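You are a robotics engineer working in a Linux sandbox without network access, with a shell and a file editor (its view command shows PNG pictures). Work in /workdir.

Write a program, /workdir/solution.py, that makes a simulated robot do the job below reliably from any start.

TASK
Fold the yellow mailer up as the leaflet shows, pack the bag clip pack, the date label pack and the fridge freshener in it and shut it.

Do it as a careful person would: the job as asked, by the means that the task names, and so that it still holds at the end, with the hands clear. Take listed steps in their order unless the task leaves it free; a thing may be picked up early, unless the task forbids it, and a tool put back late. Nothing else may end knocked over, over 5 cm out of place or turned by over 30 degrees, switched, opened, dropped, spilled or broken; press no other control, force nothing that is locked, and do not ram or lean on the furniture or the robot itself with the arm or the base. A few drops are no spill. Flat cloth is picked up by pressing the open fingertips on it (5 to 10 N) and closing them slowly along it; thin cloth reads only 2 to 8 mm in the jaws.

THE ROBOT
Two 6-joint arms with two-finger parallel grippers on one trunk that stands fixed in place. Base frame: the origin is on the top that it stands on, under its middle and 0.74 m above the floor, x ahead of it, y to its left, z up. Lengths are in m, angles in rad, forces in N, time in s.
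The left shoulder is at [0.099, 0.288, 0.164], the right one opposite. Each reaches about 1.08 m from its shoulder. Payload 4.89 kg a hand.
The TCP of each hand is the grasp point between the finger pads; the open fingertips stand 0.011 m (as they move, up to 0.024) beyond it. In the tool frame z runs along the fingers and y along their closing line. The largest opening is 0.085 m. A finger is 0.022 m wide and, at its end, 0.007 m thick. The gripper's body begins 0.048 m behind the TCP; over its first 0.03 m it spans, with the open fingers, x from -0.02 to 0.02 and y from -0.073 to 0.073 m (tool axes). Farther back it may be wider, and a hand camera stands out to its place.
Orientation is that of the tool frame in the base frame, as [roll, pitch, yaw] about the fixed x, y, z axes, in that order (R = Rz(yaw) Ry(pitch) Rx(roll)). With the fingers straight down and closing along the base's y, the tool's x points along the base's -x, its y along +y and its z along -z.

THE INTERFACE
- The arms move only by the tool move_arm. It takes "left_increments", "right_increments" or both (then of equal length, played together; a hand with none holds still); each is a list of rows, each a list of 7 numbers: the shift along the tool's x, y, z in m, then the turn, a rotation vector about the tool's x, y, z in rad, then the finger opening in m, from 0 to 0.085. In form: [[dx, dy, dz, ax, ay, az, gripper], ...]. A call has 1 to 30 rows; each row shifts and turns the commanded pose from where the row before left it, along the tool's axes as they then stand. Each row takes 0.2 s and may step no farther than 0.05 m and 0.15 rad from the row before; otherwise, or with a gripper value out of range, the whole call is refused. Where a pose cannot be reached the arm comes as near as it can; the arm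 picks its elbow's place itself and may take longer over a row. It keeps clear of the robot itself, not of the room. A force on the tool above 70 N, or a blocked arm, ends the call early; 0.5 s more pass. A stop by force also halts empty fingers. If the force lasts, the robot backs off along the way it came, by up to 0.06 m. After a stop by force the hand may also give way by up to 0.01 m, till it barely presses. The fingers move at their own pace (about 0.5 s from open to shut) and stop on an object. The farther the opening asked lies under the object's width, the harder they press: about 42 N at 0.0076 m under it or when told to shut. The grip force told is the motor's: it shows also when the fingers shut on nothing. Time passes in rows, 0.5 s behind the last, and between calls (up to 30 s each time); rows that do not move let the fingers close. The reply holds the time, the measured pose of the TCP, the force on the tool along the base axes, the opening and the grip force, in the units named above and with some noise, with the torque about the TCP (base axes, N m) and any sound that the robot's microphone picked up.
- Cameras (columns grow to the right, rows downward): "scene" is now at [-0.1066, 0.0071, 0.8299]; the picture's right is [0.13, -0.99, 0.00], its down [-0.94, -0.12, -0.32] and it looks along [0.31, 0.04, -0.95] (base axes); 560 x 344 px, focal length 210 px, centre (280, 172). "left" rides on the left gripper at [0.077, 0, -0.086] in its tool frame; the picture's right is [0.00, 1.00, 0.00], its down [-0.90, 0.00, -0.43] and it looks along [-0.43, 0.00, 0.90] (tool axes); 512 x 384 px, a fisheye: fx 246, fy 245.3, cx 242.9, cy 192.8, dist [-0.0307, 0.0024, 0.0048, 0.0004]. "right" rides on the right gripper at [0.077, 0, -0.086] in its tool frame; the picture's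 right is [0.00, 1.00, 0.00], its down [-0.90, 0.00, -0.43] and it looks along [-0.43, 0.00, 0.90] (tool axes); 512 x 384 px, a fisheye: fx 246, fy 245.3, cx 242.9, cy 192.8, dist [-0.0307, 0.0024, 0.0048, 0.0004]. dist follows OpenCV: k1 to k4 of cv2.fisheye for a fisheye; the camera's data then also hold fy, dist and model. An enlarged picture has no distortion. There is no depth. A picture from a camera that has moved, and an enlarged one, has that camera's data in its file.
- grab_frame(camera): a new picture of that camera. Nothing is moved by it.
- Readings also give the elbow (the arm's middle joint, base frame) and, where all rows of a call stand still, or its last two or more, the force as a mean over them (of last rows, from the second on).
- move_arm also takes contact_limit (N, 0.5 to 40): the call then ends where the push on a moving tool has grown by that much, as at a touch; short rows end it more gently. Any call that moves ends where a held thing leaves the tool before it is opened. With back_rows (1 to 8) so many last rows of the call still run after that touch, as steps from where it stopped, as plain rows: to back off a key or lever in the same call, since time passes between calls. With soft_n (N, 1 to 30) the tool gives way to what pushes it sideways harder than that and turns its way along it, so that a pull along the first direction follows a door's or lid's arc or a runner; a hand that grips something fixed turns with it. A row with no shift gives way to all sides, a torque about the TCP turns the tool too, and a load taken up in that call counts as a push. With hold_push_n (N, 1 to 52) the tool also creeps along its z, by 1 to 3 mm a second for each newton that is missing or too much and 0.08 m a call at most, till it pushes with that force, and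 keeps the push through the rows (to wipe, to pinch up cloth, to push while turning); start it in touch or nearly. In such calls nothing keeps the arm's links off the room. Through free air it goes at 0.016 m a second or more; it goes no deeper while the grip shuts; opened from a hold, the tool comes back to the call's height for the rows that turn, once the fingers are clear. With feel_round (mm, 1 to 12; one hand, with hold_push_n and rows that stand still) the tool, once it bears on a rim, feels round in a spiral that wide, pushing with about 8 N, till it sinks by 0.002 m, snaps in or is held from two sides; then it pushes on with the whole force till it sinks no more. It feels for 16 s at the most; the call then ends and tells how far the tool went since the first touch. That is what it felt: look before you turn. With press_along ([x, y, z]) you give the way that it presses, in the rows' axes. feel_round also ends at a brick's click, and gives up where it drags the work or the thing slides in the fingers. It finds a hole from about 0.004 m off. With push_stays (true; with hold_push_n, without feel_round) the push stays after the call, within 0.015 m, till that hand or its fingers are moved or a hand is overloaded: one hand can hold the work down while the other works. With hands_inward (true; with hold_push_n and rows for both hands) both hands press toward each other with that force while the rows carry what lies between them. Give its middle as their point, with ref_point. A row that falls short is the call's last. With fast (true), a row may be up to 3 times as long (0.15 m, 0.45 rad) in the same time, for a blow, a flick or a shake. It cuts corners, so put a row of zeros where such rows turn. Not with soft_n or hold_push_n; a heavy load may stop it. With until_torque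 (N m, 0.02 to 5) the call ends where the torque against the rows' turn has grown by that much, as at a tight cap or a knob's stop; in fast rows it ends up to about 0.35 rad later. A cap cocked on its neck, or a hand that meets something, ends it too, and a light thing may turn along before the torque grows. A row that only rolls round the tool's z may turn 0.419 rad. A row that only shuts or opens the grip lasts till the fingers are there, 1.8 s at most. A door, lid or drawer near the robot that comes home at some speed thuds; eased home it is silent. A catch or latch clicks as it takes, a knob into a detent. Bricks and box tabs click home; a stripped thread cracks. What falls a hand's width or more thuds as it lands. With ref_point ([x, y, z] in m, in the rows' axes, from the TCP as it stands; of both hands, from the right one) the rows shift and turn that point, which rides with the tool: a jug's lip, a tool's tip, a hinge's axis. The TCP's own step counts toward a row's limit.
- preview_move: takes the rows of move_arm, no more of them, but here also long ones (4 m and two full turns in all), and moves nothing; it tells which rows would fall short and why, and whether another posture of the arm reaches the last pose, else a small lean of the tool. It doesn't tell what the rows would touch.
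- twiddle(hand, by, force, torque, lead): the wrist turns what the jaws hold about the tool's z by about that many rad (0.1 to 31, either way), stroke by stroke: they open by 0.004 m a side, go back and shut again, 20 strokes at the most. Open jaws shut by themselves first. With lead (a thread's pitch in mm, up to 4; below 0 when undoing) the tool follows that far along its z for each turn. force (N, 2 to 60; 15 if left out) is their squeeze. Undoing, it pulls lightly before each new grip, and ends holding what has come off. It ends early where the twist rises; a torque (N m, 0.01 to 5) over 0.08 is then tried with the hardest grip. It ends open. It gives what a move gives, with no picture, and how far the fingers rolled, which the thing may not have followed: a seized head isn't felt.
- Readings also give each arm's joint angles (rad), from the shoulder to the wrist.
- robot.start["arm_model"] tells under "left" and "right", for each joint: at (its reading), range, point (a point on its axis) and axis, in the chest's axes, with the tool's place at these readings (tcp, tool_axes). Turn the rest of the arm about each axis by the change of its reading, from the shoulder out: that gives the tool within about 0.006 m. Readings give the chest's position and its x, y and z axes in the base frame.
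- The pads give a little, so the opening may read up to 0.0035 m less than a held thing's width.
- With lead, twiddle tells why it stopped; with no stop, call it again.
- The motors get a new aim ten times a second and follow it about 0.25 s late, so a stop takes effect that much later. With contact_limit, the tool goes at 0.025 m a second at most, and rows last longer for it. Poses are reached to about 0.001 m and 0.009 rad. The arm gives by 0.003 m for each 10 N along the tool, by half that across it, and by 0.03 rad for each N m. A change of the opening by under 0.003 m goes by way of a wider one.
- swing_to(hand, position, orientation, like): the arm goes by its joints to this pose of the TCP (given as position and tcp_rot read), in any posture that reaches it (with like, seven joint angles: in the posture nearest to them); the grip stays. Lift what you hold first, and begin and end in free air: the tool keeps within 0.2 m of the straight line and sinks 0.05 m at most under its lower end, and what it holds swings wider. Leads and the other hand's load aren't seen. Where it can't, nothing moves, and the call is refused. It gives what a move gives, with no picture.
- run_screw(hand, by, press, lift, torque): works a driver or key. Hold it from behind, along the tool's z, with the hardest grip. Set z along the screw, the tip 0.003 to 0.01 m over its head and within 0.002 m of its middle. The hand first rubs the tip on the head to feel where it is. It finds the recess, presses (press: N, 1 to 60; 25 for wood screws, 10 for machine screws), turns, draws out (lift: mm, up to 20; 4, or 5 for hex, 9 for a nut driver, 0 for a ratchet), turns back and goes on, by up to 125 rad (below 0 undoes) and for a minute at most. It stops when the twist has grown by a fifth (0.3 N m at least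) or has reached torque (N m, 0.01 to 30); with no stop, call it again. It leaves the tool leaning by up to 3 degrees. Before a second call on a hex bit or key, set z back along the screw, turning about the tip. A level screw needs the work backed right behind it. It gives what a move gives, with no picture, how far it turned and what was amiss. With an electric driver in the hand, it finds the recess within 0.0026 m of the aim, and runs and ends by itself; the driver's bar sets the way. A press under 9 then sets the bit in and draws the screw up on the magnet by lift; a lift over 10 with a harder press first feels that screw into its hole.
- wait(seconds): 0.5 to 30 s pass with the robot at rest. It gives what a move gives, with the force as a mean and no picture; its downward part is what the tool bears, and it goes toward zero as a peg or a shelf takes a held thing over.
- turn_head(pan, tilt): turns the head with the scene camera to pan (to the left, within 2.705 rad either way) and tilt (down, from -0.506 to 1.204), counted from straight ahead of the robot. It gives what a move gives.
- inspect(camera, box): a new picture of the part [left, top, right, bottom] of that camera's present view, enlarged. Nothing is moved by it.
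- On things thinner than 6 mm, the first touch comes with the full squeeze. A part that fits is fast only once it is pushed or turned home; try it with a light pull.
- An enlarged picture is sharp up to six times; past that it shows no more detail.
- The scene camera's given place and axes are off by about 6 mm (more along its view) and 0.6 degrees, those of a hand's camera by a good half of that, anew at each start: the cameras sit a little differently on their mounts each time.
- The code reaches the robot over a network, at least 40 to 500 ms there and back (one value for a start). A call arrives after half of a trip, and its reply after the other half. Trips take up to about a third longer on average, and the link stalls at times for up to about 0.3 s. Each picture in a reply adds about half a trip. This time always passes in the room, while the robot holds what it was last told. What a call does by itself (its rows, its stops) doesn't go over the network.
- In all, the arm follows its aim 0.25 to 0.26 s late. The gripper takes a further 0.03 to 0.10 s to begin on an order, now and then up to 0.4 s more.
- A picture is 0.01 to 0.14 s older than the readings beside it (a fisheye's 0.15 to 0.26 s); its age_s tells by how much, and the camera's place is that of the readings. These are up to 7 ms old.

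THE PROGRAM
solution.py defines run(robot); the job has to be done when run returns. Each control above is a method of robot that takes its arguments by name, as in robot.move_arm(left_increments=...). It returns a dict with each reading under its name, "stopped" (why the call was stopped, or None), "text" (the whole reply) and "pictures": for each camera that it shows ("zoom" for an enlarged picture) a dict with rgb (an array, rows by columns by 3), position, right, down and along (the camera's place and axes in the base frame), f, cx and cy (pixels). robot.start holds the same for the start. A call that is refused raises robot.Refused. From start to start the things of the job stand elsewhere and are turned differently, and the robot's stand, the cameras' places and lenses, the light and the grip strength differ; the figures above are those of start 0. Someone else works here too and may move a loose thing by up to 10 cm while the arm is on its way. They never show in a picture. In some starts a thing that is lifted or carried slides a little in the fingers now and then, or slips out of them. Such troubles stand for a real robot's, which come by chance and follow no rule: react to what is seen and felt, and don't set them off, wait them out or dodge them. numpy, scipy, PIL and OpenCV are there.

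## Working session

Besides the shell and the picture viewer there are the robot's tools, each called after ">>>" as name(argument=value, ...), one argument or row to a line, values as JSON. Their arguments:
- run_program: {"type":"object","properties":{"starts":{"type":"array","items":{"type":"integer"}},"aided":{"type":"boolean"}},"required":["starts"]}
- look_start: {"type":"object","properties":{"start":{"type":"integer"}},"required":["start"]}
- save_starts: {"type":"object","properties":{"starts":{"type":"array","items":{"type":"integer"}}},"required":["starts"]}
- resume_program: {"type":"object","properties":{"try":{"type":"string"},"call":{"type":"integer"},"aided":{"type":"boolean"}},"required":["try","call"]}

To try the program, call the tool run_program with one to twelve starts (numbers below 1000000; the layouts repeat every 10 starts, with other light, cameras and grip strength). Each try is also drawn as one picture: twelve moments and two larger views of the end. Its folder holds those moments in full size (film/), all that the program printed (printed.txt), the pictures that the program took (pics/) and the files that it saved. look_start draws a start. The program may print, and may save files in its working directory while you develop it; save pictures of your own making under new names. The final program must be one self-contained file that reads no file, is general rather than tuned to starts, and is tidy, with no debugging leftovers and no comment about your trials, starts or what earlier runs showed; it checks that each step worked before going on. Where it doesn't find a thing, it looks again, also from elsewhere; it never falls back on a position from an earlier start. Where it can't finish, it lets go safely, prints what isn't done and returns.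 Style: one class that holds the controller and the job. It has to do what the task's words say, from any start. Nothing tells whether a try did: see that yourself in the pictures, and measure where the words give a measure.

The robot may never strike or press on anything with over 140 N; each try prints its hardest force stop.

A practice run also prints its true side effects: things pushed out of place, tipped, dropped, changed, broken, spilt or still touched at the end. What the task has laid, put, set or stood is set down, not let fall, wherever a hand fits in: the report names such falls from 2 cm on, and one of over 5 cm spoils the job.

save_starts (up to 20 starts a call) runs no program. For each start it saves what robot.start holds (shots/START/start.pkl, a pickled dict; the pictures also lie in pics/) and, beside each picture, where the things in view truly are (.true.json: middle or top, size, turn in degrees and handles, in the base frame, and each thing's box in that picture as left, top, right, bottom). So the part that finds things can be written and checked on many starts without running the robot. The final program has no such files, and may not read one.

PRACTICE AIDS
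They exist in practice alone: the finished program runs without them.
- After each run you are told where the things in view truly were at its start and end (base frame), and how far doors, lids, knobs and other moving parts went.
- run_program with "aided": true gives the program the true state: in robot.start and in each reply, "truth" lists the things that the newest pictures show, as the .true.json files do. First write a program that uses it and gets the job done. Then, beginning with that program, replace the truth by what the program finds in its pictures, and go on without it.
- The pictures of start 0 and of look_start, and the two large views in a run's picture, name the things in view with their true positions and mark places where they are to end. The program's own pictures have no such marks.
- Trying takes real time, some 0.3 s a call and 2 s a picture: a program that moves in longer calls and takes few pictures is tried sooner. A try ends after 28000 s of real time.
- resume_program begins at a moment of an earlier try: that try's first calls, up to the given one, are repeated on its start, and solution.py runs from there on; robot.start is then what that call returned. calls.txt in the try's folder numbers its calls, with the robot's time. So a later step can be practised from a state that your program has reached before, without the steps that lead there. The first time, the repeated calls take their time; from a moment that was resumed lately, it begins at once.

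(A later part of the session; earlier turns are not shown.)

```bash
cd /workdir; cat src/10_motion.py; cat dev/dr.sh dev/t1.py dev/mk.sh
```

```text
class MailerJob:
    """The controller of both arms, and the job."""

    def __init__(self, robot):
        self.robot = robot
        self.reply = robot.start
        self.random = np.random.default_rng(0)
        self.aim = {hand: self.measured(hand) for hand in HANDS}
        self.opening = {hand: min(0.085, self.reply[hand + "_gripper_width"]) for hand in HANDS}
        self.place = np.zeros(3)
        self.creases = dict(FLAT)
        self.packs = {}
        self.carried = self.taken = None
        self.clicks = 0
        self.room = np.zeros((0, 3))
        self.table = (-0.2, 0.6, -0.8, 0.8)
        self.walls = (-1.0, 2.0)
        self.packed = []
        self.locked = []
        self.loose = ()
        self.calibrated = False
        self.overview = None
        self.mounts = {camera: np.zeros(6) for camera in ("scene", *HANDS)}
        self.mount_doubts = {"scene": np.array([0.006, 0.006, 0.012, 0.6, 0.6, 0.6]),
                             **dict.fromkeys(HANDS, np.repeat([0.0035, 0.35], 3))}

    @staticmethod
    def expect(condition, trouble):
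        if not condition:
            raise Failed(trouble)

    # ---- Moving ----

    def measured(self, hand):
        tool = Rotation.from_euler("xyz", self.reply[hand + "_tcp_rot"]).as_matrix()
        return np.array(self.reply[hand + "_position"]) + TIP * tool[:, 2], tool

    def force(self, hand):
        return np.array(self.reply[hand + "_wrist_force"])

    def pinches(self, hand):
        """Whether the hand holds a finished side wall."""
        return (1 if hand == "right" else -1) in self.locked and self.opening[hand] == 0 and 0.007 < self.reply[hand + "_gripper_width"] < 0.013

    def at(self, tip, tool, opening=0.0):
        """A pose given in the mailer's axes, in the base frame."""
        rotation = turn(UP, self.place[2])
        return rotation @ tip + (self.place[0], self.place[1], 0), rotation @ tool, opening

    def rows(self, hand, poses, step):
        """The rows of move_arm that lead through these poses, each with the number of the pose that it leads to."""
        (tip, tool), rows = self.aim[hand], []
        for number, (goal, goal_tool, opening) in enumerate(poses):
            spin = Rotation.from_matrix(tool.T @ goal_tool).as_rotvec()
            count = int(max(np.linalg.norm(goal - tip) / step, np.linalg.norm(spin) / 0.145)) + 1
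            shift, roll = (goal - tip) / count, Rotation.from_rotvec(spin / count).as_matrix()
            for _ in range(count):
                rows.append([*(tool.T @ shift + TIP * (UP - roll[:, 2])), *(spin / count), opening, number])
                tool = tool @ roll
            tip, tool = goal, goal_tool
        return rows

    def move(self, paths, step=0.045, goes_on=3, **options):
        """Lead one hand or both through their poses. Returns why the move ended early, if it did."""
        rows = {hand: self.rows(hand, poses, step) for hand, poses in paths.items()}
        pressing = {hand: self.force(hand)[2] for hand in HANDS if hand not in paths and self.force(hand)[2] > 15}
        count = max(len(own) for own in rows.values())
        for own in rows.values():
            own += [[0.0] * 6 + own[-1][6:]] * (count - len(own))
        trouble, first = None, 0
        for first in range(0, count, 30):
            given = {hand + "_increments": np.array(own[first:first + 30])[:, :7].tolist() for hand, own in rows.items()}
            self.reply = self.robot.move_arm(**given, **options)
            self.clicks += self.reply["text"].partition("heard:")[2].partition("\n")[0].count("click")
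            trouble = self.reply["stopped"] or ("out of reach" if "out of reach" in self.reply["text"] else None)
            if trouble:
                break
        for hand, poses in paths.items():
            self.aim[hand], self.opening[hand] = poses[-1][:2], poses[-1][2]
            if trouble or "hold_push_n" in options or np.linalg.norm(self.force(hand)) < 1.8:
                self.take_aim(hand)
        if trouble and len(paths) == 1:
            self.take_aim(OTHER[hand])
        if trouble and "held thing left" in trouble and goes_on and not self.carried:
            # Card that springs off the fingers stops the arms as a lost load would.
            row = min(count - 1, first + int(re.search(r"row (\d+)", trouble + " row 1")[1]) - 1)
            for hand, newtons in pressing.items():
                self.bear_down(hand, newtons)
            return self.move({hand: poses[rows[hand][row][7]:] for hand, poses in paths.items()}, step, goes_on - 1, **options)
        if not trouble and not options and goes_on and max(np.linalg.norm(self.aim[hand][0] - poses[-1][0]) for hand, poses in paths.items()) > 0.004:
            return self.move({hand: poses[-1:] for hand, poses in paths.items()}, step, 0)
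        return trouble

    def take_aim(self, hand):
        """Work out where the arm is told to be from where it is and what it bears."""
        (tip, tool), force = self.measured(hand), self.force(hand)
        if np.linalg.norm(force) > 2.5:
            tip = tip - 0.00015 * (force + tool[:, 2] * (force @ tool[:, 2]))
        self.aim[hand] = (tip, tool)

    def go_both(self, paths, **options):
        trouble = self.move(paths, **options)
        if trouble:
            raise Failed(f"a move was stopped: {trouble}")

    def go(self, hand, *poses, **options):
        self.go_both({hand: poses}, **options)

    def shifted(self, hand, shift, opening=None):
        tip, tool = self.aim[hand]
        return tip + shift, tool, self.opening[hand] if opening is None else opening

    # ---- Finding a free way ----

    def obstacles(self, lowest=0.006, packs=True):
        """Points on the mailer where it is higher than lowest, on the packs and on the fixed things."""
        points = np.concatenate([PANEL_POINTS[name] @ rotation.T + shift
                                 for name, (rotation, shift) in panel_frames(self.place, self.creases).items()])
        lying = [pack_points(*pack) for pack in self.packs.items() if packs]
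        return np.concatenate([points[points[:, 2] > lowest], self.room, *lying, [[0, 0, 0]]])

    def arm(self, hand, pose=None):
        """The capsules of an arm, at a pose or where it is now."""
        if pose is None:
            return arm_at(hand, np.delete(self.reply[hand + "_joint angles"], 2), self.opening[hand])[2]
        return arm_at(hand, joints_for(hand, *pose[:2]), pose[2])[2]

    def clearances(self, hand, q, opening, other, points):
        """Room to spare: in the joints, to the arm itself, the mast, the other arm, the things and the table."""
        if q is None:
            return np.full(6, -1.0)
        arm = arm_at(hand, q, opening, self.carried == hand)[2]
        moving = tuple(part[2:] for part in arm)
        reach = UPPER * np.sin(q[1]) + FORE * np.sin(q[1] + q[2]) + WRIST_2 * np.cos(q[1] + q[2] - q[3])
        ahead = np.array(moving[:2])[..., 0]
        to_walls = (np.minimum(ahead - self.walls[0], self.walls[1] - ahead) - moving[2]).min()
        return np.array([min(0.2 * (np.minimum(q - JOINT_LOW, JOINT_HIGH - q).min() - 0.05), reach - 0.09),
                         (capsule_gaps(arm, arm) - SELF_MARGIN).min(), capsule_gaps(arm, MAST).min(),
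                         (capsule_gaps(arm, other) - OTHER_MARGIN).min(), min(point_gap(moving, points), to_walls),
                         (np.minimum(moving[0][:, 2], moving[1][:, 2]) - moving[2]).min()])

    def room_for(self, hand, poses, other=None):
        """The least room that an arm has on these poses, not counting the mailer and the packs."""
        other = other or self.arm(OTHER[hand])
        points = np.concatenate([self.room, [[0, 0, 0]]])
        joints = [joints_for(hand, tip, tool) for tip, tool, _ in poses]
        if any(q is None for q in joints) or np.abs(np.diff(joints + joints[-1:], axis=0)).max() > 2.5:
            return -1.0
        return min(self.clearances(hand, q, pose[2], other, points)[:5].min() for q, pose in zip(joints, poses))

    def plan(self, hand, pose):
        """Joint angles that lead to a pose without touching anything."""
        start, goal = joints_for(hand, *self.aim[hand]), joints_for(hand, *pose[:2])
        if start is None or goal is None:
            raise Failed(f"the {hand} hand cannot reach its place")
        scene = (max(pose[2], self.opening[hand]), self.arm(OTHER[hand]), self.obstacles())
        wanted = np.array([0.0, 0.006, 0.012, 0.03, 0.025, 0.035])
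        ends = [(q, np.minimum(self.clearances(hand, q, *scene) - 0.002, wanted)) for q in (start, goal)]
        known = {}

        def free(q):
            needed = np.min([least + 0.12 * max(0, joint_distance(q, end) - 0.03) for end, least in ends] + [wanted], axis=0)
            return np.all(self.clearances(hand, q, *scene) >= needed)

        def joined(a, b):
            key, count = (*a, *b), int(joint_distance(a, b) / 0.015) + 1
            if key not in known:
                known[key] = free(b) and all(free(a + (b - a) * (i + 1) / count) for i in self.random.permutation(count - 1))
            return known[key]

        def raised(q, height, upright):
            tip, tool, _ = arm_at(hand, q)
            if upright:
                tip, tool = tip - 0.1 * tool[:, 2] * (1, 1, 0), axes(-UP, tool[:, 0] - tool[2, 0] * np.sign(tool[2, 2]) * tool[:, 2])
            higher = joints_for(hand, np.array([tip[0], tip[1], max(height, tip[2])]), tool)
            return q if higher is None or abs(higher[5] - q[5]) > 1.5 else higher

        over = [[start, raised(start, height, first), raised(goal, height, second), goal]
                for height in (0.12, 0.2, 0.3, 0.38) for first in (False, True) for second in (False, True)]
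        for x, y, z in ((0.30, 0.22, 0.33), (0.36, 0.33, 0.33)):
            aside = joints_for(hand, np.array([x, y if hand == "left" else -y, z]), axes(-UP, -X))
            aside[5] = (start[5] + goal[5]) / 2
            over += [[start, raised(start, first, False), aside, raised(goal, second, False), goal]
                     for first in (0.12, 0.25) for second in (0.12, 0.25)]
        for way in [[start, goal]] + sorted(over, key=way_length):
            if all(joined(a, b) for a, b in zip(way, way[1:])):
                return self.shortened(way, joined)
        ways = [way for way in (self.search(hand, start, goal, joined) for _ in range(3)) if way]
        if not ways:
            raise Failed(f"there is no free way for the {hand} hand")
        return min((self.shortened(way, joined) for way in ways), key=way_length)

    def search(self, hand, start, goal, joined):
        """Grow two trees of free ways till they meet."""
        trees = [[[start]], [[goal]]]
        for attempt in range(300):
            own, other = trees[attempt % 2], trees[1 - attempt % 2]
            kind, near = self.random.random(), own[self.random.integers(len(own))][-1]
            if kind < 0.3:
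                sample = joints_for(hand, self.random.uniform((0.2, -0.5, 0.15), (0.45, 0.5, 0.5)), axes(-UP, -X))
                if sample is not None:
                    sample[5] = start[5] + (goal[5] - start[5]) * self.random.random()
            elif kind < 0.7:
                tip, tool, _ = arm_at(hand, near)
                sample = joints_for(hand, tip + self.random.normal((0, 0, 0.08), 0.05), tool)
            else:
                sample = start + (goal - start) * self.random.random(6) + self.random.normal(0, 0.4, 6)
            if sample is None:
                continue
            branch = min(own, key=lambda way: joint_distance(way[-1], sample))
            if joined(branch[-1], sample):
                own.append(branch + [sample])
                for twig in sorted(other, key=lambda way: joint_distance(way[-1], sample))[:2]:
                    if joined(sample, twig[-1]):
                        return (own[-1] + twig[::-1])[::-1 if attempt % 2 else 1]
        return None

    def shortened(self, way, joined):
        for _ in range(20 * (len(way) > 2)):
            i, j = sorted(self.random.integers(len(way) - 1, size=2))
            a, b = (way[k] + (way[k + 1] - way[k]) * self.random.random() for k in (i, j))
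            if i < j and joined(a, b):
                way = way[:i + 1] + [a, b] + way[j + 1:]
        return way

    def travel(self, hand, pose):
        """Go to a pose through free air, and ease into it."""
        way = self.plan(hand, pose)
        dense = np.concatenate([np.linspace(a, b, int(np.abs(b - a).max() / 0.02) + 1, endpoint=False)
                                for a, b in zip(way, way[1:])] + [way[-1:]])
        places = [arm_at(hand, q)[:2] for q in dense]
        cost = np.cumsum([0] + [max(np.linalg.norm(b[0] - a[0]) / 0.036,
                                    Rotation.from_matrix(a[1].T @ b[1]).magnitude() / 0.115)
                                for a, b in zip(places, places[1:])])
        marks = [*np.arange(0.5, cost[-1] - 0.9, 1.0), max(0, cost[-1] - 0.6), max(0, cost[-1] - 0.15)]
        poses = [(*places[i], pose[2]) for i in np.searchsorted(cost, marks)]
        self.go(hand, *poses, pose, pose)

    def make_way(self, hand, wait=None):
        """Send the other hand to where it waits."""
        wait = wait or self.rest_poses(OTHER[hand])[0]
        if np.linalg.norm(wait[0] - self.aim[OTHER[hand]][0]) > 0.02:
            if capsule_gaps(self.arm(OTHER[hand], wait), self.arm(hand)).min() < 0.03:
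                self.travel(hand, self.rest_poses(hand)[0])
            self.travel(OTHER[hand], wait)

    def approach(self, poses):
        """Bring both hands to their poses, the one first whose place is free."""
        def gap(hand):
            return capsule_gaps(self.arm(hand, poses[hand]), self.arm(OTHER[hand])).min()

        first = max(HANDS, key=gap)
        if gap(first) < 0.03:
            self.make_way(first)
        for hand in (first, OTHER[first]):
            self.travel(hand, poses[hand])
cd /workdir; export OMP_NUM_THREADS=1 OPENBLAS_NUM_THREADS=1
echo $* | tr ' ' '\n' | xargs -P2 -I{} sh -c 'python3 dev/dry.py {} > /tmp/o{}.txt 2>&1'
for s in $*; do echo == $s; grep -h "${G:-STROKE\|FAIL\|RETRY\|PARK}" /tmp/d$s/log.txt | cut -c1-220; grep -v ^FAIL /tmp/o$s.txt | tail -4 | cut -c1-220; done


GUARD, CHECKS, UNTIL = True, True, 99
def main(j):
    j.run(); log('END', j.reply['clock'])
cd /workdir && cat src/*.py dev/dbg.py dev/t1.py > solution.py && python3 -c "import ast;ast.parse(open('solution.py').read())"
```

```bash
cd /workdir; cat src/07_sight.py
```

```text
def projected(view, points):
    """Column and row of points in a picture."""
    local = (points - view.position) @ view.axes
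    radius = np.hypot(local[..., 0], local[..., 1]) + 1e-9
    bent = np.interp(np.arctan2(radius, local[..., 2]), *view.lens)
    return view.centre + view.focal * local[..., :2] * (bent / radius)[..., None]


def kinds_at(view, points):
    """What a picture shows at these points."""
    pixels = np.clip(projected(view, points), 0, np.array(view.kinds.shape[::-1]) - 1).astype(int)
    return view.kinds[pixels[..., 1], pixels[..., 0]]


def make_view(picture, robot_parts):
    """A picture with its lens, how yellow each pixel is, and what kind of thing each pixel shows."""
    angles = np.linspace(0, 1.5, 1500)
    radii = angles * np.polyval([*picture["dist"][::-1], 1], angles ** 2) if "dist" in picture else np.tan(angles)
    view = SimpleNamespace(position=np.array(picture["position"], float), lens=(angles, radii),
                           axes=np.column_stack([picture[way] for way in ("right", "down", "along")]),
                           focal=np.array([picture["f"], picture.get("fy", picture["f"])]),
                           centre=np.array([picture["cx"], picture["cy"]]))
    rgb = cv2.GaussianBlur(picture["rgb"].astype(np.float32), (0, 0), 0.7)
    height, width = rgb.shape[:2]
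    flat = (np.stack(np.meshgrid(np.arange(2, width, 4), np.arange(2, height, 4)), -1) - view.centre) / view.focal
    radius = np.linalg.norm(flat, axis=-1, keepdims=True) + 1e-9
    angle = np.interp(radius, radii, angles)
    rays = (np.concatenate([flat / radius * np.sin(angle), np.cos(angle)], -1) @ view.axes.T).reshape(-1, 3)
    ends = view.position + rays * np.clip(view.position[2] / np.maximum(-rays[:, 2:], 1e-3), 0.01, 1.5)
    hidden = capsule_gaps((np.broadcast_to(view.position, ends.shape), ends, np.zeros(len(ends))), robot_parts).min(1) < 0.002
    hidden |= angle.ravel() > (1.05 if "dist" in picture else 1.5)
    near = ~hidden & (ends[:, 2] < 1e-6) & (np.abs(ends[:, :2] - (0.13, 0)) < (0.21, 0.5)).all(1)

    red, green, blue = np.moveaxis(rgb, -1, 0)
    light = red + green + blue + 20
    blueness = (blue - red) / light
    samples = np.column_stack([part[2::4, 2::4].ravel() for part in (blueness, light)])
    samples = samples[near & (samples[:, 0] > 0)]
    table_blueness, table_light = np.median(samples, 0) if len(samples) > 30 else (0.14, 350)
    view.yellow = (red + green) / 2 - blue
    view.dark = light < 0.42 * table_light
    view.kinds = np.select(
        [cv2.resize(hidden.reshape(flat.shape[:2]).astype(np.uint8), (width, height), interpolation=cv2.INTER_NEAREST) > 0,
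         (blueness < -0.17) & (green - blue > 0.4 * (red - blue)) & (red > green),
         (red - green > 0.09 * light) & (green - blue < 0.3 * (red - blue)),
         green - np.maximum(red, blue) > 0.03 * light,
         (blueness > table_blueness + 0.11) & (green - red < 0.62 * (blue - red)),
         (blueness > min(0.42 * table_blueness, table_blueness - 0.075)) & (light < 1.7 * table_light),
         light > 1.2 * table_light],
        [HIDDEN, YELLOW, RED, GREEN, BLUE, TABLE, WHITE], GREY)
    view.kinds[[0, -1]] = view.kinds[:, [0, -1]] = HIDDEN
    return view


def template(*parts):
    """Points of a thing, each with what it counts to see each kind of thing there. parts: (points, {kind: gain})."""
    return (np.concatenate([points for points, _ in parts]),
            np.concatenate([np.tile([gains.get(kind, 0) for kind in range(8)], (len(points), 1)) / len(points) for points, gains in parts]))


def grid(*axes_values):
    return np.reshape(np.meshgrid(*axes_values, indexing="ij"), (len(axes_values), -1)).T


def match(views, thing, places):
    """How well the pictures show a thing at each of these places."""
    (points, gains), scores = thing, []
    for some in np.array_split(places, len(places) * len(points) // 100000 + 1):
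        spot = some[:, :1] + 1j * some[:, 1:2] + np.exp(1j * np.radians(some[:, 2:])) * (points[:, 0] + 1j * points[:, 1])
        moved = np.stack([spot.real, spot.imag, np.broadcast_to(points[:, 2], spot.shape)], -1)
        scores.append(sum(gains[np.arange(len(points)), kinds_at(view, moved)].sum(1) for view in views))
    return np.concatenate(scores)


def best_match(views, thing, places, step):
    """The score and the place at which a thing fits best, refined from the best of places that are step apart."""
    found = []
    for place in places[np.argsort(-match(views, thing, places))[:4]]:
        for share in (0.5, 0.25, 0.12, 0.06):
            around = place + grid(*[np.arange(-2, 3)] * 3) * step * share
            scores = match(views, thing, around)
            place = around[scores >= scores.max() - 1e-9].mean(0)
        found.append((scores.max(), place))
    return max(found, key=lambda each: each[0], default=(0.0, None))


def pack_template(name):
    length, width, height = PACKS[name]
    along, own = np.linspace(-0.46, 0.46, 11) * length, PACK_COLOURS[name]
    others = {YELLOW: -1, RED: -1, GREEN: -1, BLUE: -1, TABLE: -0.4 if own == BLUE else -1}
    rim = outline_points(np.array([(1, 1), (-1, 1), (-1, -1), (1, -1)]) * (length / 2 + 0.005, width / 2 + 0.005), 0.008)
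    return template((grid(along, np.array([-0.43, -0.3, 0.3, 0.43]) * width, [height]), {**others, own: 1, WHITE: 0.15}),
                    (grid(along, np.array([-0.12, 0, 0.12]) * width, [height]), {**others, own: 0.1, WHITE: 0.5, GREY: 0.2}),
                    (np.column_stack([rim, np.full(len(rim), height)]), {TABLE: 0.3, YELLOW: 0.3, WHITE: -0.6}))


def blank_template():
    inside = cKDTree(FLAT_POINTS)
    around = grid(np.arange(-0.28, 0.29, 0.02), np.arange(-0.16, 0.34, 0.02), [0])
    around = around[np.abs(inside.query(around)[0] - 0.027) < 0.008]
    return template((FLAT_POINTS[::6], {YELLOW: 1, TABLE: -1, WHITE: -1, GREY: -0.3}), (around, {YELLOW: -1}))


def leaflet_face(across, up):
    """Points on the leaflet, which leans back on its prop."""
    lean = np.radians(LEAFLET_LEAN)
    return grid(across, up) @ [(1, 0, 0), (0, np.sin(lean), np.cos(lean))]


def leaflet_template():
    columns, rows = np.array([-0.135, 0, 0.135]), np.array([0.05, 0.14, 0.23])
    paper = np.concatenate([leaflet_face([-0.203, -0.068, 0.068, 0.203], rows + 0.04), leaflet_face(np.linspace(-0.2, 0.2, 7), [0.006, 0.29])])
    return template((leaflet_face(columns, rows), {YELLOW: 1.2, WHITE: -0.3, GREY: -0.2, TABLE: -1}), (paper, {WHITE: 0.4, GREY: 0.2, YELLOW: -1, TABLE: -1}),
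                    (grid(np.linspace(-0.2, 0.2, 7), [-0.012], [0]), {TABLE: 0.3, WHITE: -0.3}))


def blank_rim():
    """Points along the edges of all panels: panel, point, way along the edge, way out, and whether the card is cut there."""
    rows = []
    for number, (_, _, _, outline) in enumerate(PANELS.values()):
        corners = np.column_stack([outline, np.zeros(len(outline))])
        for a, b in zip(corners, np.roll(corners, -1, 0)):
            along, count = unit(b - a), int(np.linalg.norm(b - a) / 0.008)
            out = cross(along, UP) * np.sign(cross(along, UP) @ (a - corners.mean(0)))
            rows += [(number, a + (b - a) * (i + 0.5) / count, along, out) for i in range(count)]
    panel, point, along, out = map(np.array, zip(*rows))
    return panel, point, along, out, ~on_panels(np.repeat((point + 0.0015 * out)[:, None], len(PANELS), 1)).any(1)


def on_panels(points):
    """For points of the flat blank, one for each panel in every row, whether each lies on its panel."""
    pixels = np.clip((points[..., :2] + 0.32) * 2000, 0, 1279).astype(int)
    return PANEL_MAP[pixels[..., 1], pixels[..., 0]] == np.arange(len(PANELS))


def panel_map():
    picture = np.full((1280, 1280), 255, np.uint8)
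    for number, (_, _, _, outline) in enumerate(PANELS.values()):
        cv2.fillConvexPoly(picture, ((np.array(outline) + 0.32) * 2000).astype(np.int32), number)
    return picture


def panels_met(origin, points, rotations, shifts):
    """For the ray to each point: at how many times the point's distance it meets each panel, if it does."""
    start = np.einsum("pij,pi->pj", rotations, origin - shifts)
    ways = ((points - origin) @ rotations).transpose(1, 0, 2)
    times = -start[:, 2] / (ways[..., 2] + 1e-12)
    return np.where(on_panels(start + times[..., None] * ways) & (times > 0), times, np.inf)


def edges_in(view, place, creases, reach, panels):
    """Look for the card's edges within reach of where they should be.

    For each piece of edge that should show: its panel, its point, the way across it, how far along that way it is
    seen, how clearly, and the size of a pixel there.
    """
    rotations, shifts = map(np.array, zip(*panel_frames(place, creases).values()))
    panel, point, along, out, cut = (part[panels[RIM[0]]] for part in RIM)
    point, along, out = (np.einsum("nij,nj->ni", rotations[panel], part) for part in (point, along, out))
    normal, ray = rotations[panel, :, 2], point + shifts[panel] - view.position
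    distance = np.linalg.norm(ray, axis=1, keepdims=True)
    across = np.cross(along, ray / distance)
    length = np.linalg.norm(across, axis=1, keepdims=True) + 1e-9
    across *= np.sign((across * out).sum(1, keepdims=True)) / length
    pixel, face = distance / view.focal[0], -np.sign((normal * ray).sum(1, keepdims=True)) * normal
    point = view.position + ray + CARD / 2 * np.where(cut[:, None], face, across)
    cut_shows = cut & (-CARD * (face * across).sum(1) > 0.8 * pixel[:, 0])
    inner, outer = (panels_met(view.position, point + side * (1.5 * pixel + 0.001) * across, rotations, shifts) for side in (-1, 1))
    inner[np.arange(len(panel)), panel] = outer[np.arange(len(panel)), panel] = np.inf
    shows = (np.minimum(inner, outer).min(1) > 1) & (cut_shows | np.isinf(outer.min(1))) & (length[:, 0] > 0.35)
    shows &= ((across * out).sum(1) * 0.04 > 3 * pixel[:, 0]) & (distance[:, 0] > 0.06)
    shows &= (kinds_at(view, point[:, None] + np.array([-4, 4])[:, None] * (pixel * across)[:, None]) != HIDDEN).all(1)
    panel, point, across, pixel = (part[shows] for part in (panel, point, across, pixel))
    if not len(panel):
        return panel, point, across, *np.zeros((3, 0))

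    span = reach + 1.5 * pixel
    offsets = span * np.linspace(-1, 1, 25)

    def sample(picture, shift):
        spots = projected(view, point[:, None] + (offsets + shift)[..., None] * across[:, None]).astype(np.float32) - 0.5
        return cv2.remap(picture, spots, None, cv2.INTER_LINEAR)

    half = np.maximum(1.2 * pixel, span / 20)
    inside = sample(view.yellow, -half)
    drop = (inside - sample(view.yellow, half)) / (inside.max(1, keepdims=True).clip(30) + 20) * (inside > 25)
    drop *= sample(view.dark.astype(np.float32), CARD + 3 * pixel) < 0.5
    best = np.argmax((drop * (1 - 0.5 * (offsets / span) ** 2))[:, 1:-1], 1) + 1
    before, peak, after = (drop[np.arange(len(best)), best + i] for i in (-1, 0, 1))
    between = np.clip((after - before) / (2 * np.maximum(2 * peak - before - after, 1e-6)), -1, 1)
    return panel, point, across, span[:, 0] * ((best + between) / 12 - 1), np.clip((peak - 0.15) / 0.25, 0, 1), pixel[:, 0]


def edges_found(views, place, creases, reach, panels):
    """For each piece of edge that should show, how well it does: from 0 to 1."""
    seen = [edges_in(view, place, creases, reach, panels)[3:] for view in views]
    return np.concatenate([clear / (1 + (off / (0.6 * reach + pixel)) ** 4) for off, clear, pixel in seen])


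def edge_equations(view, place, creases, reach, panels):
    """Weighted equations for the changes that would bring the edges to where they are seen.

    Columns: the mailer's place (3), the creases, the camera's shift and turn (6), and the right-hand side.
    """
    panel, point, across, off, clear, pixel = edges_in(view, place, creases, reach, panels)
    frames, columns = panel_frames(place, creases), [across[:, 0], across[:, 1]]
    pivots = [(frames["floor"][1], UP, True)]
    for name, (_, at, way, _) in list(PANELS.items())[1:]:
        rotation, shift = frames[name]
        pivots.append((rotation @ (*at, 0) + shift, rotation @ (way[1], -way[0], 0), CARRIES[name][panel]))
    columns += [np.radians(np.cross(point - pivot, across) @ axis) * carried for pivot, axis, carried in pivots]
    camera = -np.column_stack([across, np.radians(np.cross(point - view.position, across)).reshape(-1, 3)])
    noise = np.hypot(0.0006, 0.5 * pixel)
    weight = clear / noise / (1 + (off / (0.3 * reach + noise)) ** 2)
    return np.column_stack([*columns, camera, off]) * weight[:, None]


def carries(name, other):
    return other is not None and (name == other or carries(name, PANELS[other][0]))


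PANEL_MAP = panel_map()
RIM = blank_rim()
CARRIES = {name: np.array([carries(name, other) for other in PANELS]) for name in PANELS}
```

```bash
cd /workdir; cat src/15_look.py
```

```text
    # ---- Looking ----

    def view(self, camera, box=None):
        """A new picture, or an enlarged part of one, with the robot's own parts marked as hidden."""
        reply = self.robot.grab_frame(camera=camera) if box is None else self.robot.inspect(camera=camera, box=box)
        return self.view_of(camera, reply["pictures"][camera if box is None else "zoom"])

    def view_of(self, camera, picture):
        parts = [(MAST[0], MAST[0] + (MAST[1] - MAST[0]) * [[1], [1], [0.7]], MAST[2])]
        for hand in HANDS:
            start, end, radius = (part[:12 if hand == camera else 13] for part in self.arm(hand))
            parts.append((start, end, radius * np.where(np.arange(len(radius)) < 8, 1.12, 1)))
        view = make_view(picture, tuple(map(np.concatenate, zip(*parts))))
        view.camera, view.given = camera, (view.position, view.axes)
        view.mount = self.measured(camera)[1] if camera in HANDS else np.eye(3)
        return self.corrected(view, self.mounts[camera])

    @staticmethod
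    def corrected(view, error):
        """Put a picture's camera where it really sits on its mount."""
        view.position, view.axes = view.given[0] + view.mount @ error[:3], turn(view.mount @ error[3:], 1) @ view.given[1]
        return view

    def close_up(self, points):
        """The scene camera's enlarged picture of these points."""
        pixels = projected(self.overview, points)
        size = np.array(self.overview.kinds.shape[::-1])
        low = np.clip(pixels.min(0) - 10, 0, size - 60)
        return self.view("scene", [int(edge) for edge in (*low, *np.clip(pixels.max(0) + 10, low + 60, size))])

    def look_around(self):
        self.overview = self.view("scene")
        tiles = [self.close_up(grid(self.table[:2], (y - 0.27, y + 0.27), [0])) for y in (-0.5, 0, 0.5)]
        return tiles + [self.view(hand) for hand in HANDS]

    def lookouts(self):
        """Pictures of the whole table, with the hands at one place after another."""
        yield self.look_around()
        for spots in (((0.30, 0.45), (0.30, -0.45)), ((0.32, 0.12), (0.25, -0.66)), ((0.25, 0.66), (0.32, -0.12)),
                      ((-0.05, 0.72), (-0.05, -0.72))):
            for hand, (x, y) in sorted(zip(HANDS, spots), key=lambda each: -abs(each[1][1])):
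                if not self.pinches(hand):
                    self.travel(hand, (np.array([x, y, 0.40]), axes(-UP, unit((0.06 - x, np.sign(y) * 0.42 - y, 0))), 0.07))
            yield self.look_around()

    def survey(self):
        """Find the table's edges, the blank, the leaflet and the packs."""
        farthest = max(self.aim[hand][0][0] for hand in HANDS)
        self.reply = self.robot.turn_head(pan=0.0, tilt=1.2)
        self.go_both({hand: [self.shifted(hand, (-0.04, 0, 0.40 - self.aim[hand][0][2]))] for hand in HANDS})
        views = []
        for number, more in enumerate(self.lookouts()):
            views += more
            self.find_table(views, farthest)
            if self.find_blank(views):
                self.find_leaflet(views)
                if number and self.spot_packs(views, list(PACKS)):
                    return self.locate()
        raise Failed("the mailer and the three packs were not all found")

    def find_table(self, views, farthest):
        xs, ys = np.arange(-0.6, 0.9, 0.01), np.arange(-1.2, 1.2, 0.01)
        kinds = np.array([kinds_at(view, grid(xs, ys, [0])) for view in views]).reshape(len(views), len(xs), len(ys))
        top = np.isin(kinds, (TABLE, YELLOW)).sum(0) - 0.4 * np.isin(kinds, (GREY, WHITE)).sum(0)

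        def extent(values, gains):
            middle = np.argmin(np.abs(values - 0.06))
            return values[middle - np.argmax(np.cumsum(gains[middle::-1]))], values[middle + np.argmax(np.cumsum(gains[middle:]))]

        near, far = extent(xs, top[:, np.abs(ys) < 0.45].sum(1))
        self.table = (near, far, *extent(ys, top[(near < xs) & (xs < far)].sum(0)))
        # Walls may stand right at the table's edges, unless the hands have been there.
        self.walls = (min(near, -0.3), max(far, farthest) + 0.02)

    def table_spots(self, step):
        return grid(np.arange(*self.table[:2], step), np.arange(*self.table[2:], step), [0])

    def find_blank(self, views):
        spots = self.table_spots(0.02)
        kinds = np.array([kinds_at(view, spots) for view in views])
        spots = spots[(kinds == YELLOW).sum(0) > (kinds == TABLE).sum(0)]
        places = (spots[:, None] + grid([0], [0], np.arange(-180, 180, 8))).reshape(-1, 3)
        score, place = best_match(views, blank_template(), places, (0.02, 0.02, 8))
        if score > 0.5:
            self.place = place
        return score > 0.5

    def find_leaflet(self, views):
        """The leaflet stands fixed on the table, in the arms' way; it is told from the blank by its drawings."""
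        views = [copy.copy(view) for view in views]
        for view in views:
            blank = np.zeros(view.kinds.shape, np.uint8)
            for _, _, _, outline in PANELS.values():
                corners = projected(view, placed(np.insert(outline_points(outline, 0.03), 2, 0, axis=1), self.place))
                cv2.fillPoly(blank, [corners.astype(np.int32)], 1)
            view.kinds = np.where(cv2.dilate(blank, np.ones((15, 15))) & (view.kinds == YELLOW), TABLE, view.kinds)
        spots = self.table_spots(0.025)
        drawn = np.array([kinds_at(view, spots + 0.05 * UP) == YELLOW for view in views]).any(0)
        places = (spots[cKDTree(spots[drawn]).query(spots)[0] < 0.13][:, None] + grid([0], [0], np.arange(0, 360, 10))).reshape(-1, 3)
        behind = places[:, 0] - 0.1 * np.sin(np.radians(places[:, 2]))
        score, place = best_match(views, leaflet_template(), places[(self.table[0] < behind) & (behind < self.table[1])], (0.025, 0.025, 10))
        face = leaflet_face(np.linspace(-0.215, 0.215, 12), np.linspace(0.005, 0.31, 8))
        self.room = placed(np.concatenate([face, face[::2] * (1, -0.25, 1) + (0, 0.195, 0)]), place) if score > 0.9 else np.zeros((0, 3))
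        return score, place

    def spot_packs(self, views, names):
        """Search the whole table for these packs. Returns whether all of them were found."""
        spots = self.table_spots(0.012)
        if self.creases["front"] > 45:
            spots = spots[np.abs(placed(spots - self.place * (1, 1, 0), (0, 0, -self.place[2]))[:, :2] / (HALF_X, HALF_Y)).max(1) > 1]
        kinds = np.array([kinds_at(view, spots + 0.017 * UP) for view in views])
        for name in names:
            self.packs.pop(name, None)
            coloured = spots[(kinds == PACK_COLOURS[name]).any(0)]
            likely = spots[cKDTree(coloured).query(spots)[0] < 0.026] if len(coloured) else coloured
            places = (likely[:, None] + grid([0], [0], np.arange(0, 180, 15))).reshape(-1, 3)
            score, place = best_match(views, pack_template(name), places, (0.012, 0.012, 15))
            if score > 1.1:
                self.packs[name] = place
        return all(name in self.packs for name in names)

    def find_packs(self):
        """Find anew every pack that is not in the mailer."""
        views = []
        for more in self.lookouts():
            views += more
            if self.spot_packs(views, [name for name in PACKS if name not in self.packed]):
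                return
        raise Failed("a pack is lost")

    def look_at_pack(self, hand, name):
        """Take a close look at a pack from a hand above it. Returns whether it is there."""
        places = self.packs[name] + grid(*[np.arange(-4, 5) * 0.008] * 2, np.arange(-30, 31, 10))
        score, place = best_match([self.view(hand)], pack_template(name), places, (0.008, 0.008, 10))
        if score > 0.9:
            self.packs[name] = place
        return score > 0.9

    def doubts(self):
        """By how much each crease may have changed since it was last seen."""
        doubts = {name: 5.0 for name in FLAT}
        for side in (1, -1):
            chain = [("outer", side), ("top", side), ("inner", side)]
            if side in self.locked:
                doubts.update(dict.fromkeys(chain + [("front ear", side), ("back ear", side)], 0.3))
            elif abs(sum(self.creases[name] for name in chain)) < 4:
                doubts.update(dict.fromkeys(chain, 0.5))
        if self.creases["front"] < 4:
            doubts = dict.fromkeys(FLAT, 0.3)
        return {**doubts, **dict.fromkeys(self.loose, 20.0)}

    def fit(self, views, place, creases, panels, reaches):
        """Fit the mailer's place and creases, and the cameras' mounts, to the edges of these panels in the pictures."""
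        count = 3 + len(FLAT)
        before = np.concatenate([place, list(creases.values()), *self.mounts.values()])
        doubt = np.concatenate([(0.02, 0.02, 10), list(self.doubts().values()), *self.mount_doubts.values()])
        now = before.copy()
        for reach in reaches:
            normal, aim = np.diag(doubt ** -2.0), (before - now) / doubt ** 2
            for view in views:
                own = count + 6 * list(self.mounts).index(view.camera) + np.arange(6)
                rows = edge_equations(self.corrected(view, now[own]), now[:3], dict(zip(FLAT, now[3:])), reach, panels)
                rows[:, count:-1] = rows[:, count:-1] @ np.kron(np.eye(2), view.mount)
                used = np.r_[:count, own]
                normal[np.ix_(used, used)] += rows[:, :-1].T @ rows[:, :-1]
                aim[used] += rows[:, :-1].T @ rows[:, -1]
            now += np.linalg.solve(normal, aim)
        spread, creases = np.sqrt(np.diag(np.linalg.inv(normal))), dict(zip(FLAT, now[3:]))
        found = edges_found(views, now[:3], creases, 0.002, panels)
        return SimpleNamespace(place=now[:3], creases=creases, mounts=dict(zip(self.mounts, now[count:].reshape(-1, 6))),
                               spread=dict(zip(FLAT, spread[3:])), share=found.sum() / (len(found) + 15))

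    def carried_by(self, names):
        return np.any([~CARRIES["floor"]] + [CARRIES[name] for name in names], axis=0)

    def fit_place(self, views):
        """Fit the panels that have not just been folded; if they are not where they were, search round about."""
        steady = ~self.carried_by(self.loose)
        found = self.fit(views, self.place, self.creases, steady, (0.014, 0.009, 0.006, 0.004, 0.003, 0.002))
        if found.share < 0.7:
            points = np.concatenate([PANEL_POINTS[name][::4] @ rotation.T + shift for (name, (rotation, shift)), used
                                     in zip(panel_frames((0, 0, 0), self.creases).items(), steady) if used])
            places = self.place + grid(*[np.arange(-8, 9) * 0.016] * 2, np.arange(-48, 49, 8))
            place = best_match(views, template((points, {YELLOW: 1, TABLE: -2, WHITE: -1})), places, (0.016, 0.016, 8))[1]
            other = self.fit(views, place, self.creases, steady, (0.014, 0.009, 0.006, 0.004, 0.003, 0.002))
            found = other if other.share > found.share + 0.03 else found
        return found

    def fit_mailer(self, views):
        """Fit the mailer's place, try all angles for the creases that have just been folded, and fit everything."""
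        found = self.fit_place(views)
        creases = dict(found.creases)
        for view in views:
            self.corrected(view, found.mounts[view.camera])
        for name in self.loose:
            panels = CARRIES[name] & ~self.carried_by([other for other in self.loose if other != name and carries(name, other)])
            angles = np.arange(-30, 130, 1.5 if name in ("back", "lid") else 2.5)
            scores = [(edges_found(views, found.place, {**creases, name: angle}, 0.003, panels) - 0.4).sum() for angle in angles]
            creases[name] = angles[np.argmax(scores - 0.03 * np.abs(angles - self.creases[name]))]
        return self.fit(views, found.place, creases, CARRIES["floor"], (0.008, 0.005, 0.003, 0.002, 0.002))

    def mailer_views(self):
        points = self.obstacles(lowest=-1, packs=False)[:len(FLAT_POINTS)]
        return [self.close_up(points)] + [self.view(hand) for hand in HANDS]

    def viewpoints(self, hand):
        """Poses from which a hand's camera looks at the mailer from the side, the nearest first."""
        scene, poses = (0.07, self.arm(OTHER[hand]), self.obstacles()), []
        for out in map(heading, range(0, 360, 45)):
            for height in (0.17, 0.24, 0.31):
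                pose = self.at(0.06 * out + height * UP, leaning(out, 20, out), 0.07)
                if (self.clearances(hand, joints_for(hand, *pose[:2]), *scene) > (0.01, 0.01, 0.015, 0.03, 0.03, 0)).all():
                    poses.append(pose)
                    break
        here = joints_for(hand, *self.aim[hand])
        return sorted(poses, key=lambda pose: joint_distance(here, joints_for(hand, *pose[:2])))

    def locate(self):
        """Find the mailer and the angles of its creases. Where the pictures leave doubt, look from other sides too."""
        views = self.mailer_views()
        free = [hand for hand in HANDS if self.force(hand)[2] < 5 and not self.pinches(hand) and self.carried != hand]
        others = ((hand, pose) for hand in free for pose in self.viewpoints(hand)[:3])
        while True:
            found = self.fit_mailer(views)
            if found.share > 0.6 and all(found.spread[name] < 1.5 for name in self.loose):
                break
            hand, pose = next(others, (None, None))
            if hand is None:
                self.expect(found.share > 0.45, "the mailer is not seen well enough")
                break
            self.travel(hand, pose)
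            views = views + [self.view(hand)]
        self.place, self.creases, self.loose = found.place, found.creases, ()

    def confirm(self):
        """With the hands about to touch it, make sure that nobody has moved the mailer."""
        found = self.fit_place(self.mailer_views())
        off = np.abs(found.place - self.place) / ((0.004, 0.004, 2) if self.calibrated else (0.012, 0.012, 4))
        self.expect(found.share < 0.45 or off.max() < 1, "the mailer has been moved")

    def calibrate(self):
        """Look at the flat blank from several sides, to learn how the cameras really sit on their mounts."""
        views = []
        for hand in HANDS:
            self.make_way(hand)
            poses = self.viewpoints(hand)
            chosen = poses[:1]
            for _ in range(2):
                chosen.append(max(poses, key=lambda pose: min(np.linalg.norm(pose[1] - other[1]) for other in chosen)))
            for pose in sorted(chosen, key=lambda pose: joints_for(hand, *pose[:2])[5]):
                self.travel(hand, pose)
                views.append(self.view(hand))
            self.travel(hand, self.rest_poses(hand)[0])
        views.append(self.close_up(placed(FLAT_POINTS, self.place)))
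        found = self.fit(views, self.place, self.creases, CARRIES["floor"], (0.014, 0.009, 0.006, 0.004, 0.003, 0.002, 0.002))
        self.expect(min(edges_found([view], found.place, FLAT, 0.002, CARRIES["floor"]).mean() for view in views) > 0.6,
                    "the pictures of the blank do not agree")
        self.place, self.mounts, self.calibrated = found.place, found.mounts, True
        self.mount_doubts = {camera: np.repeat([0.0006, 0.06], 3) for camera in self.mounts}
```

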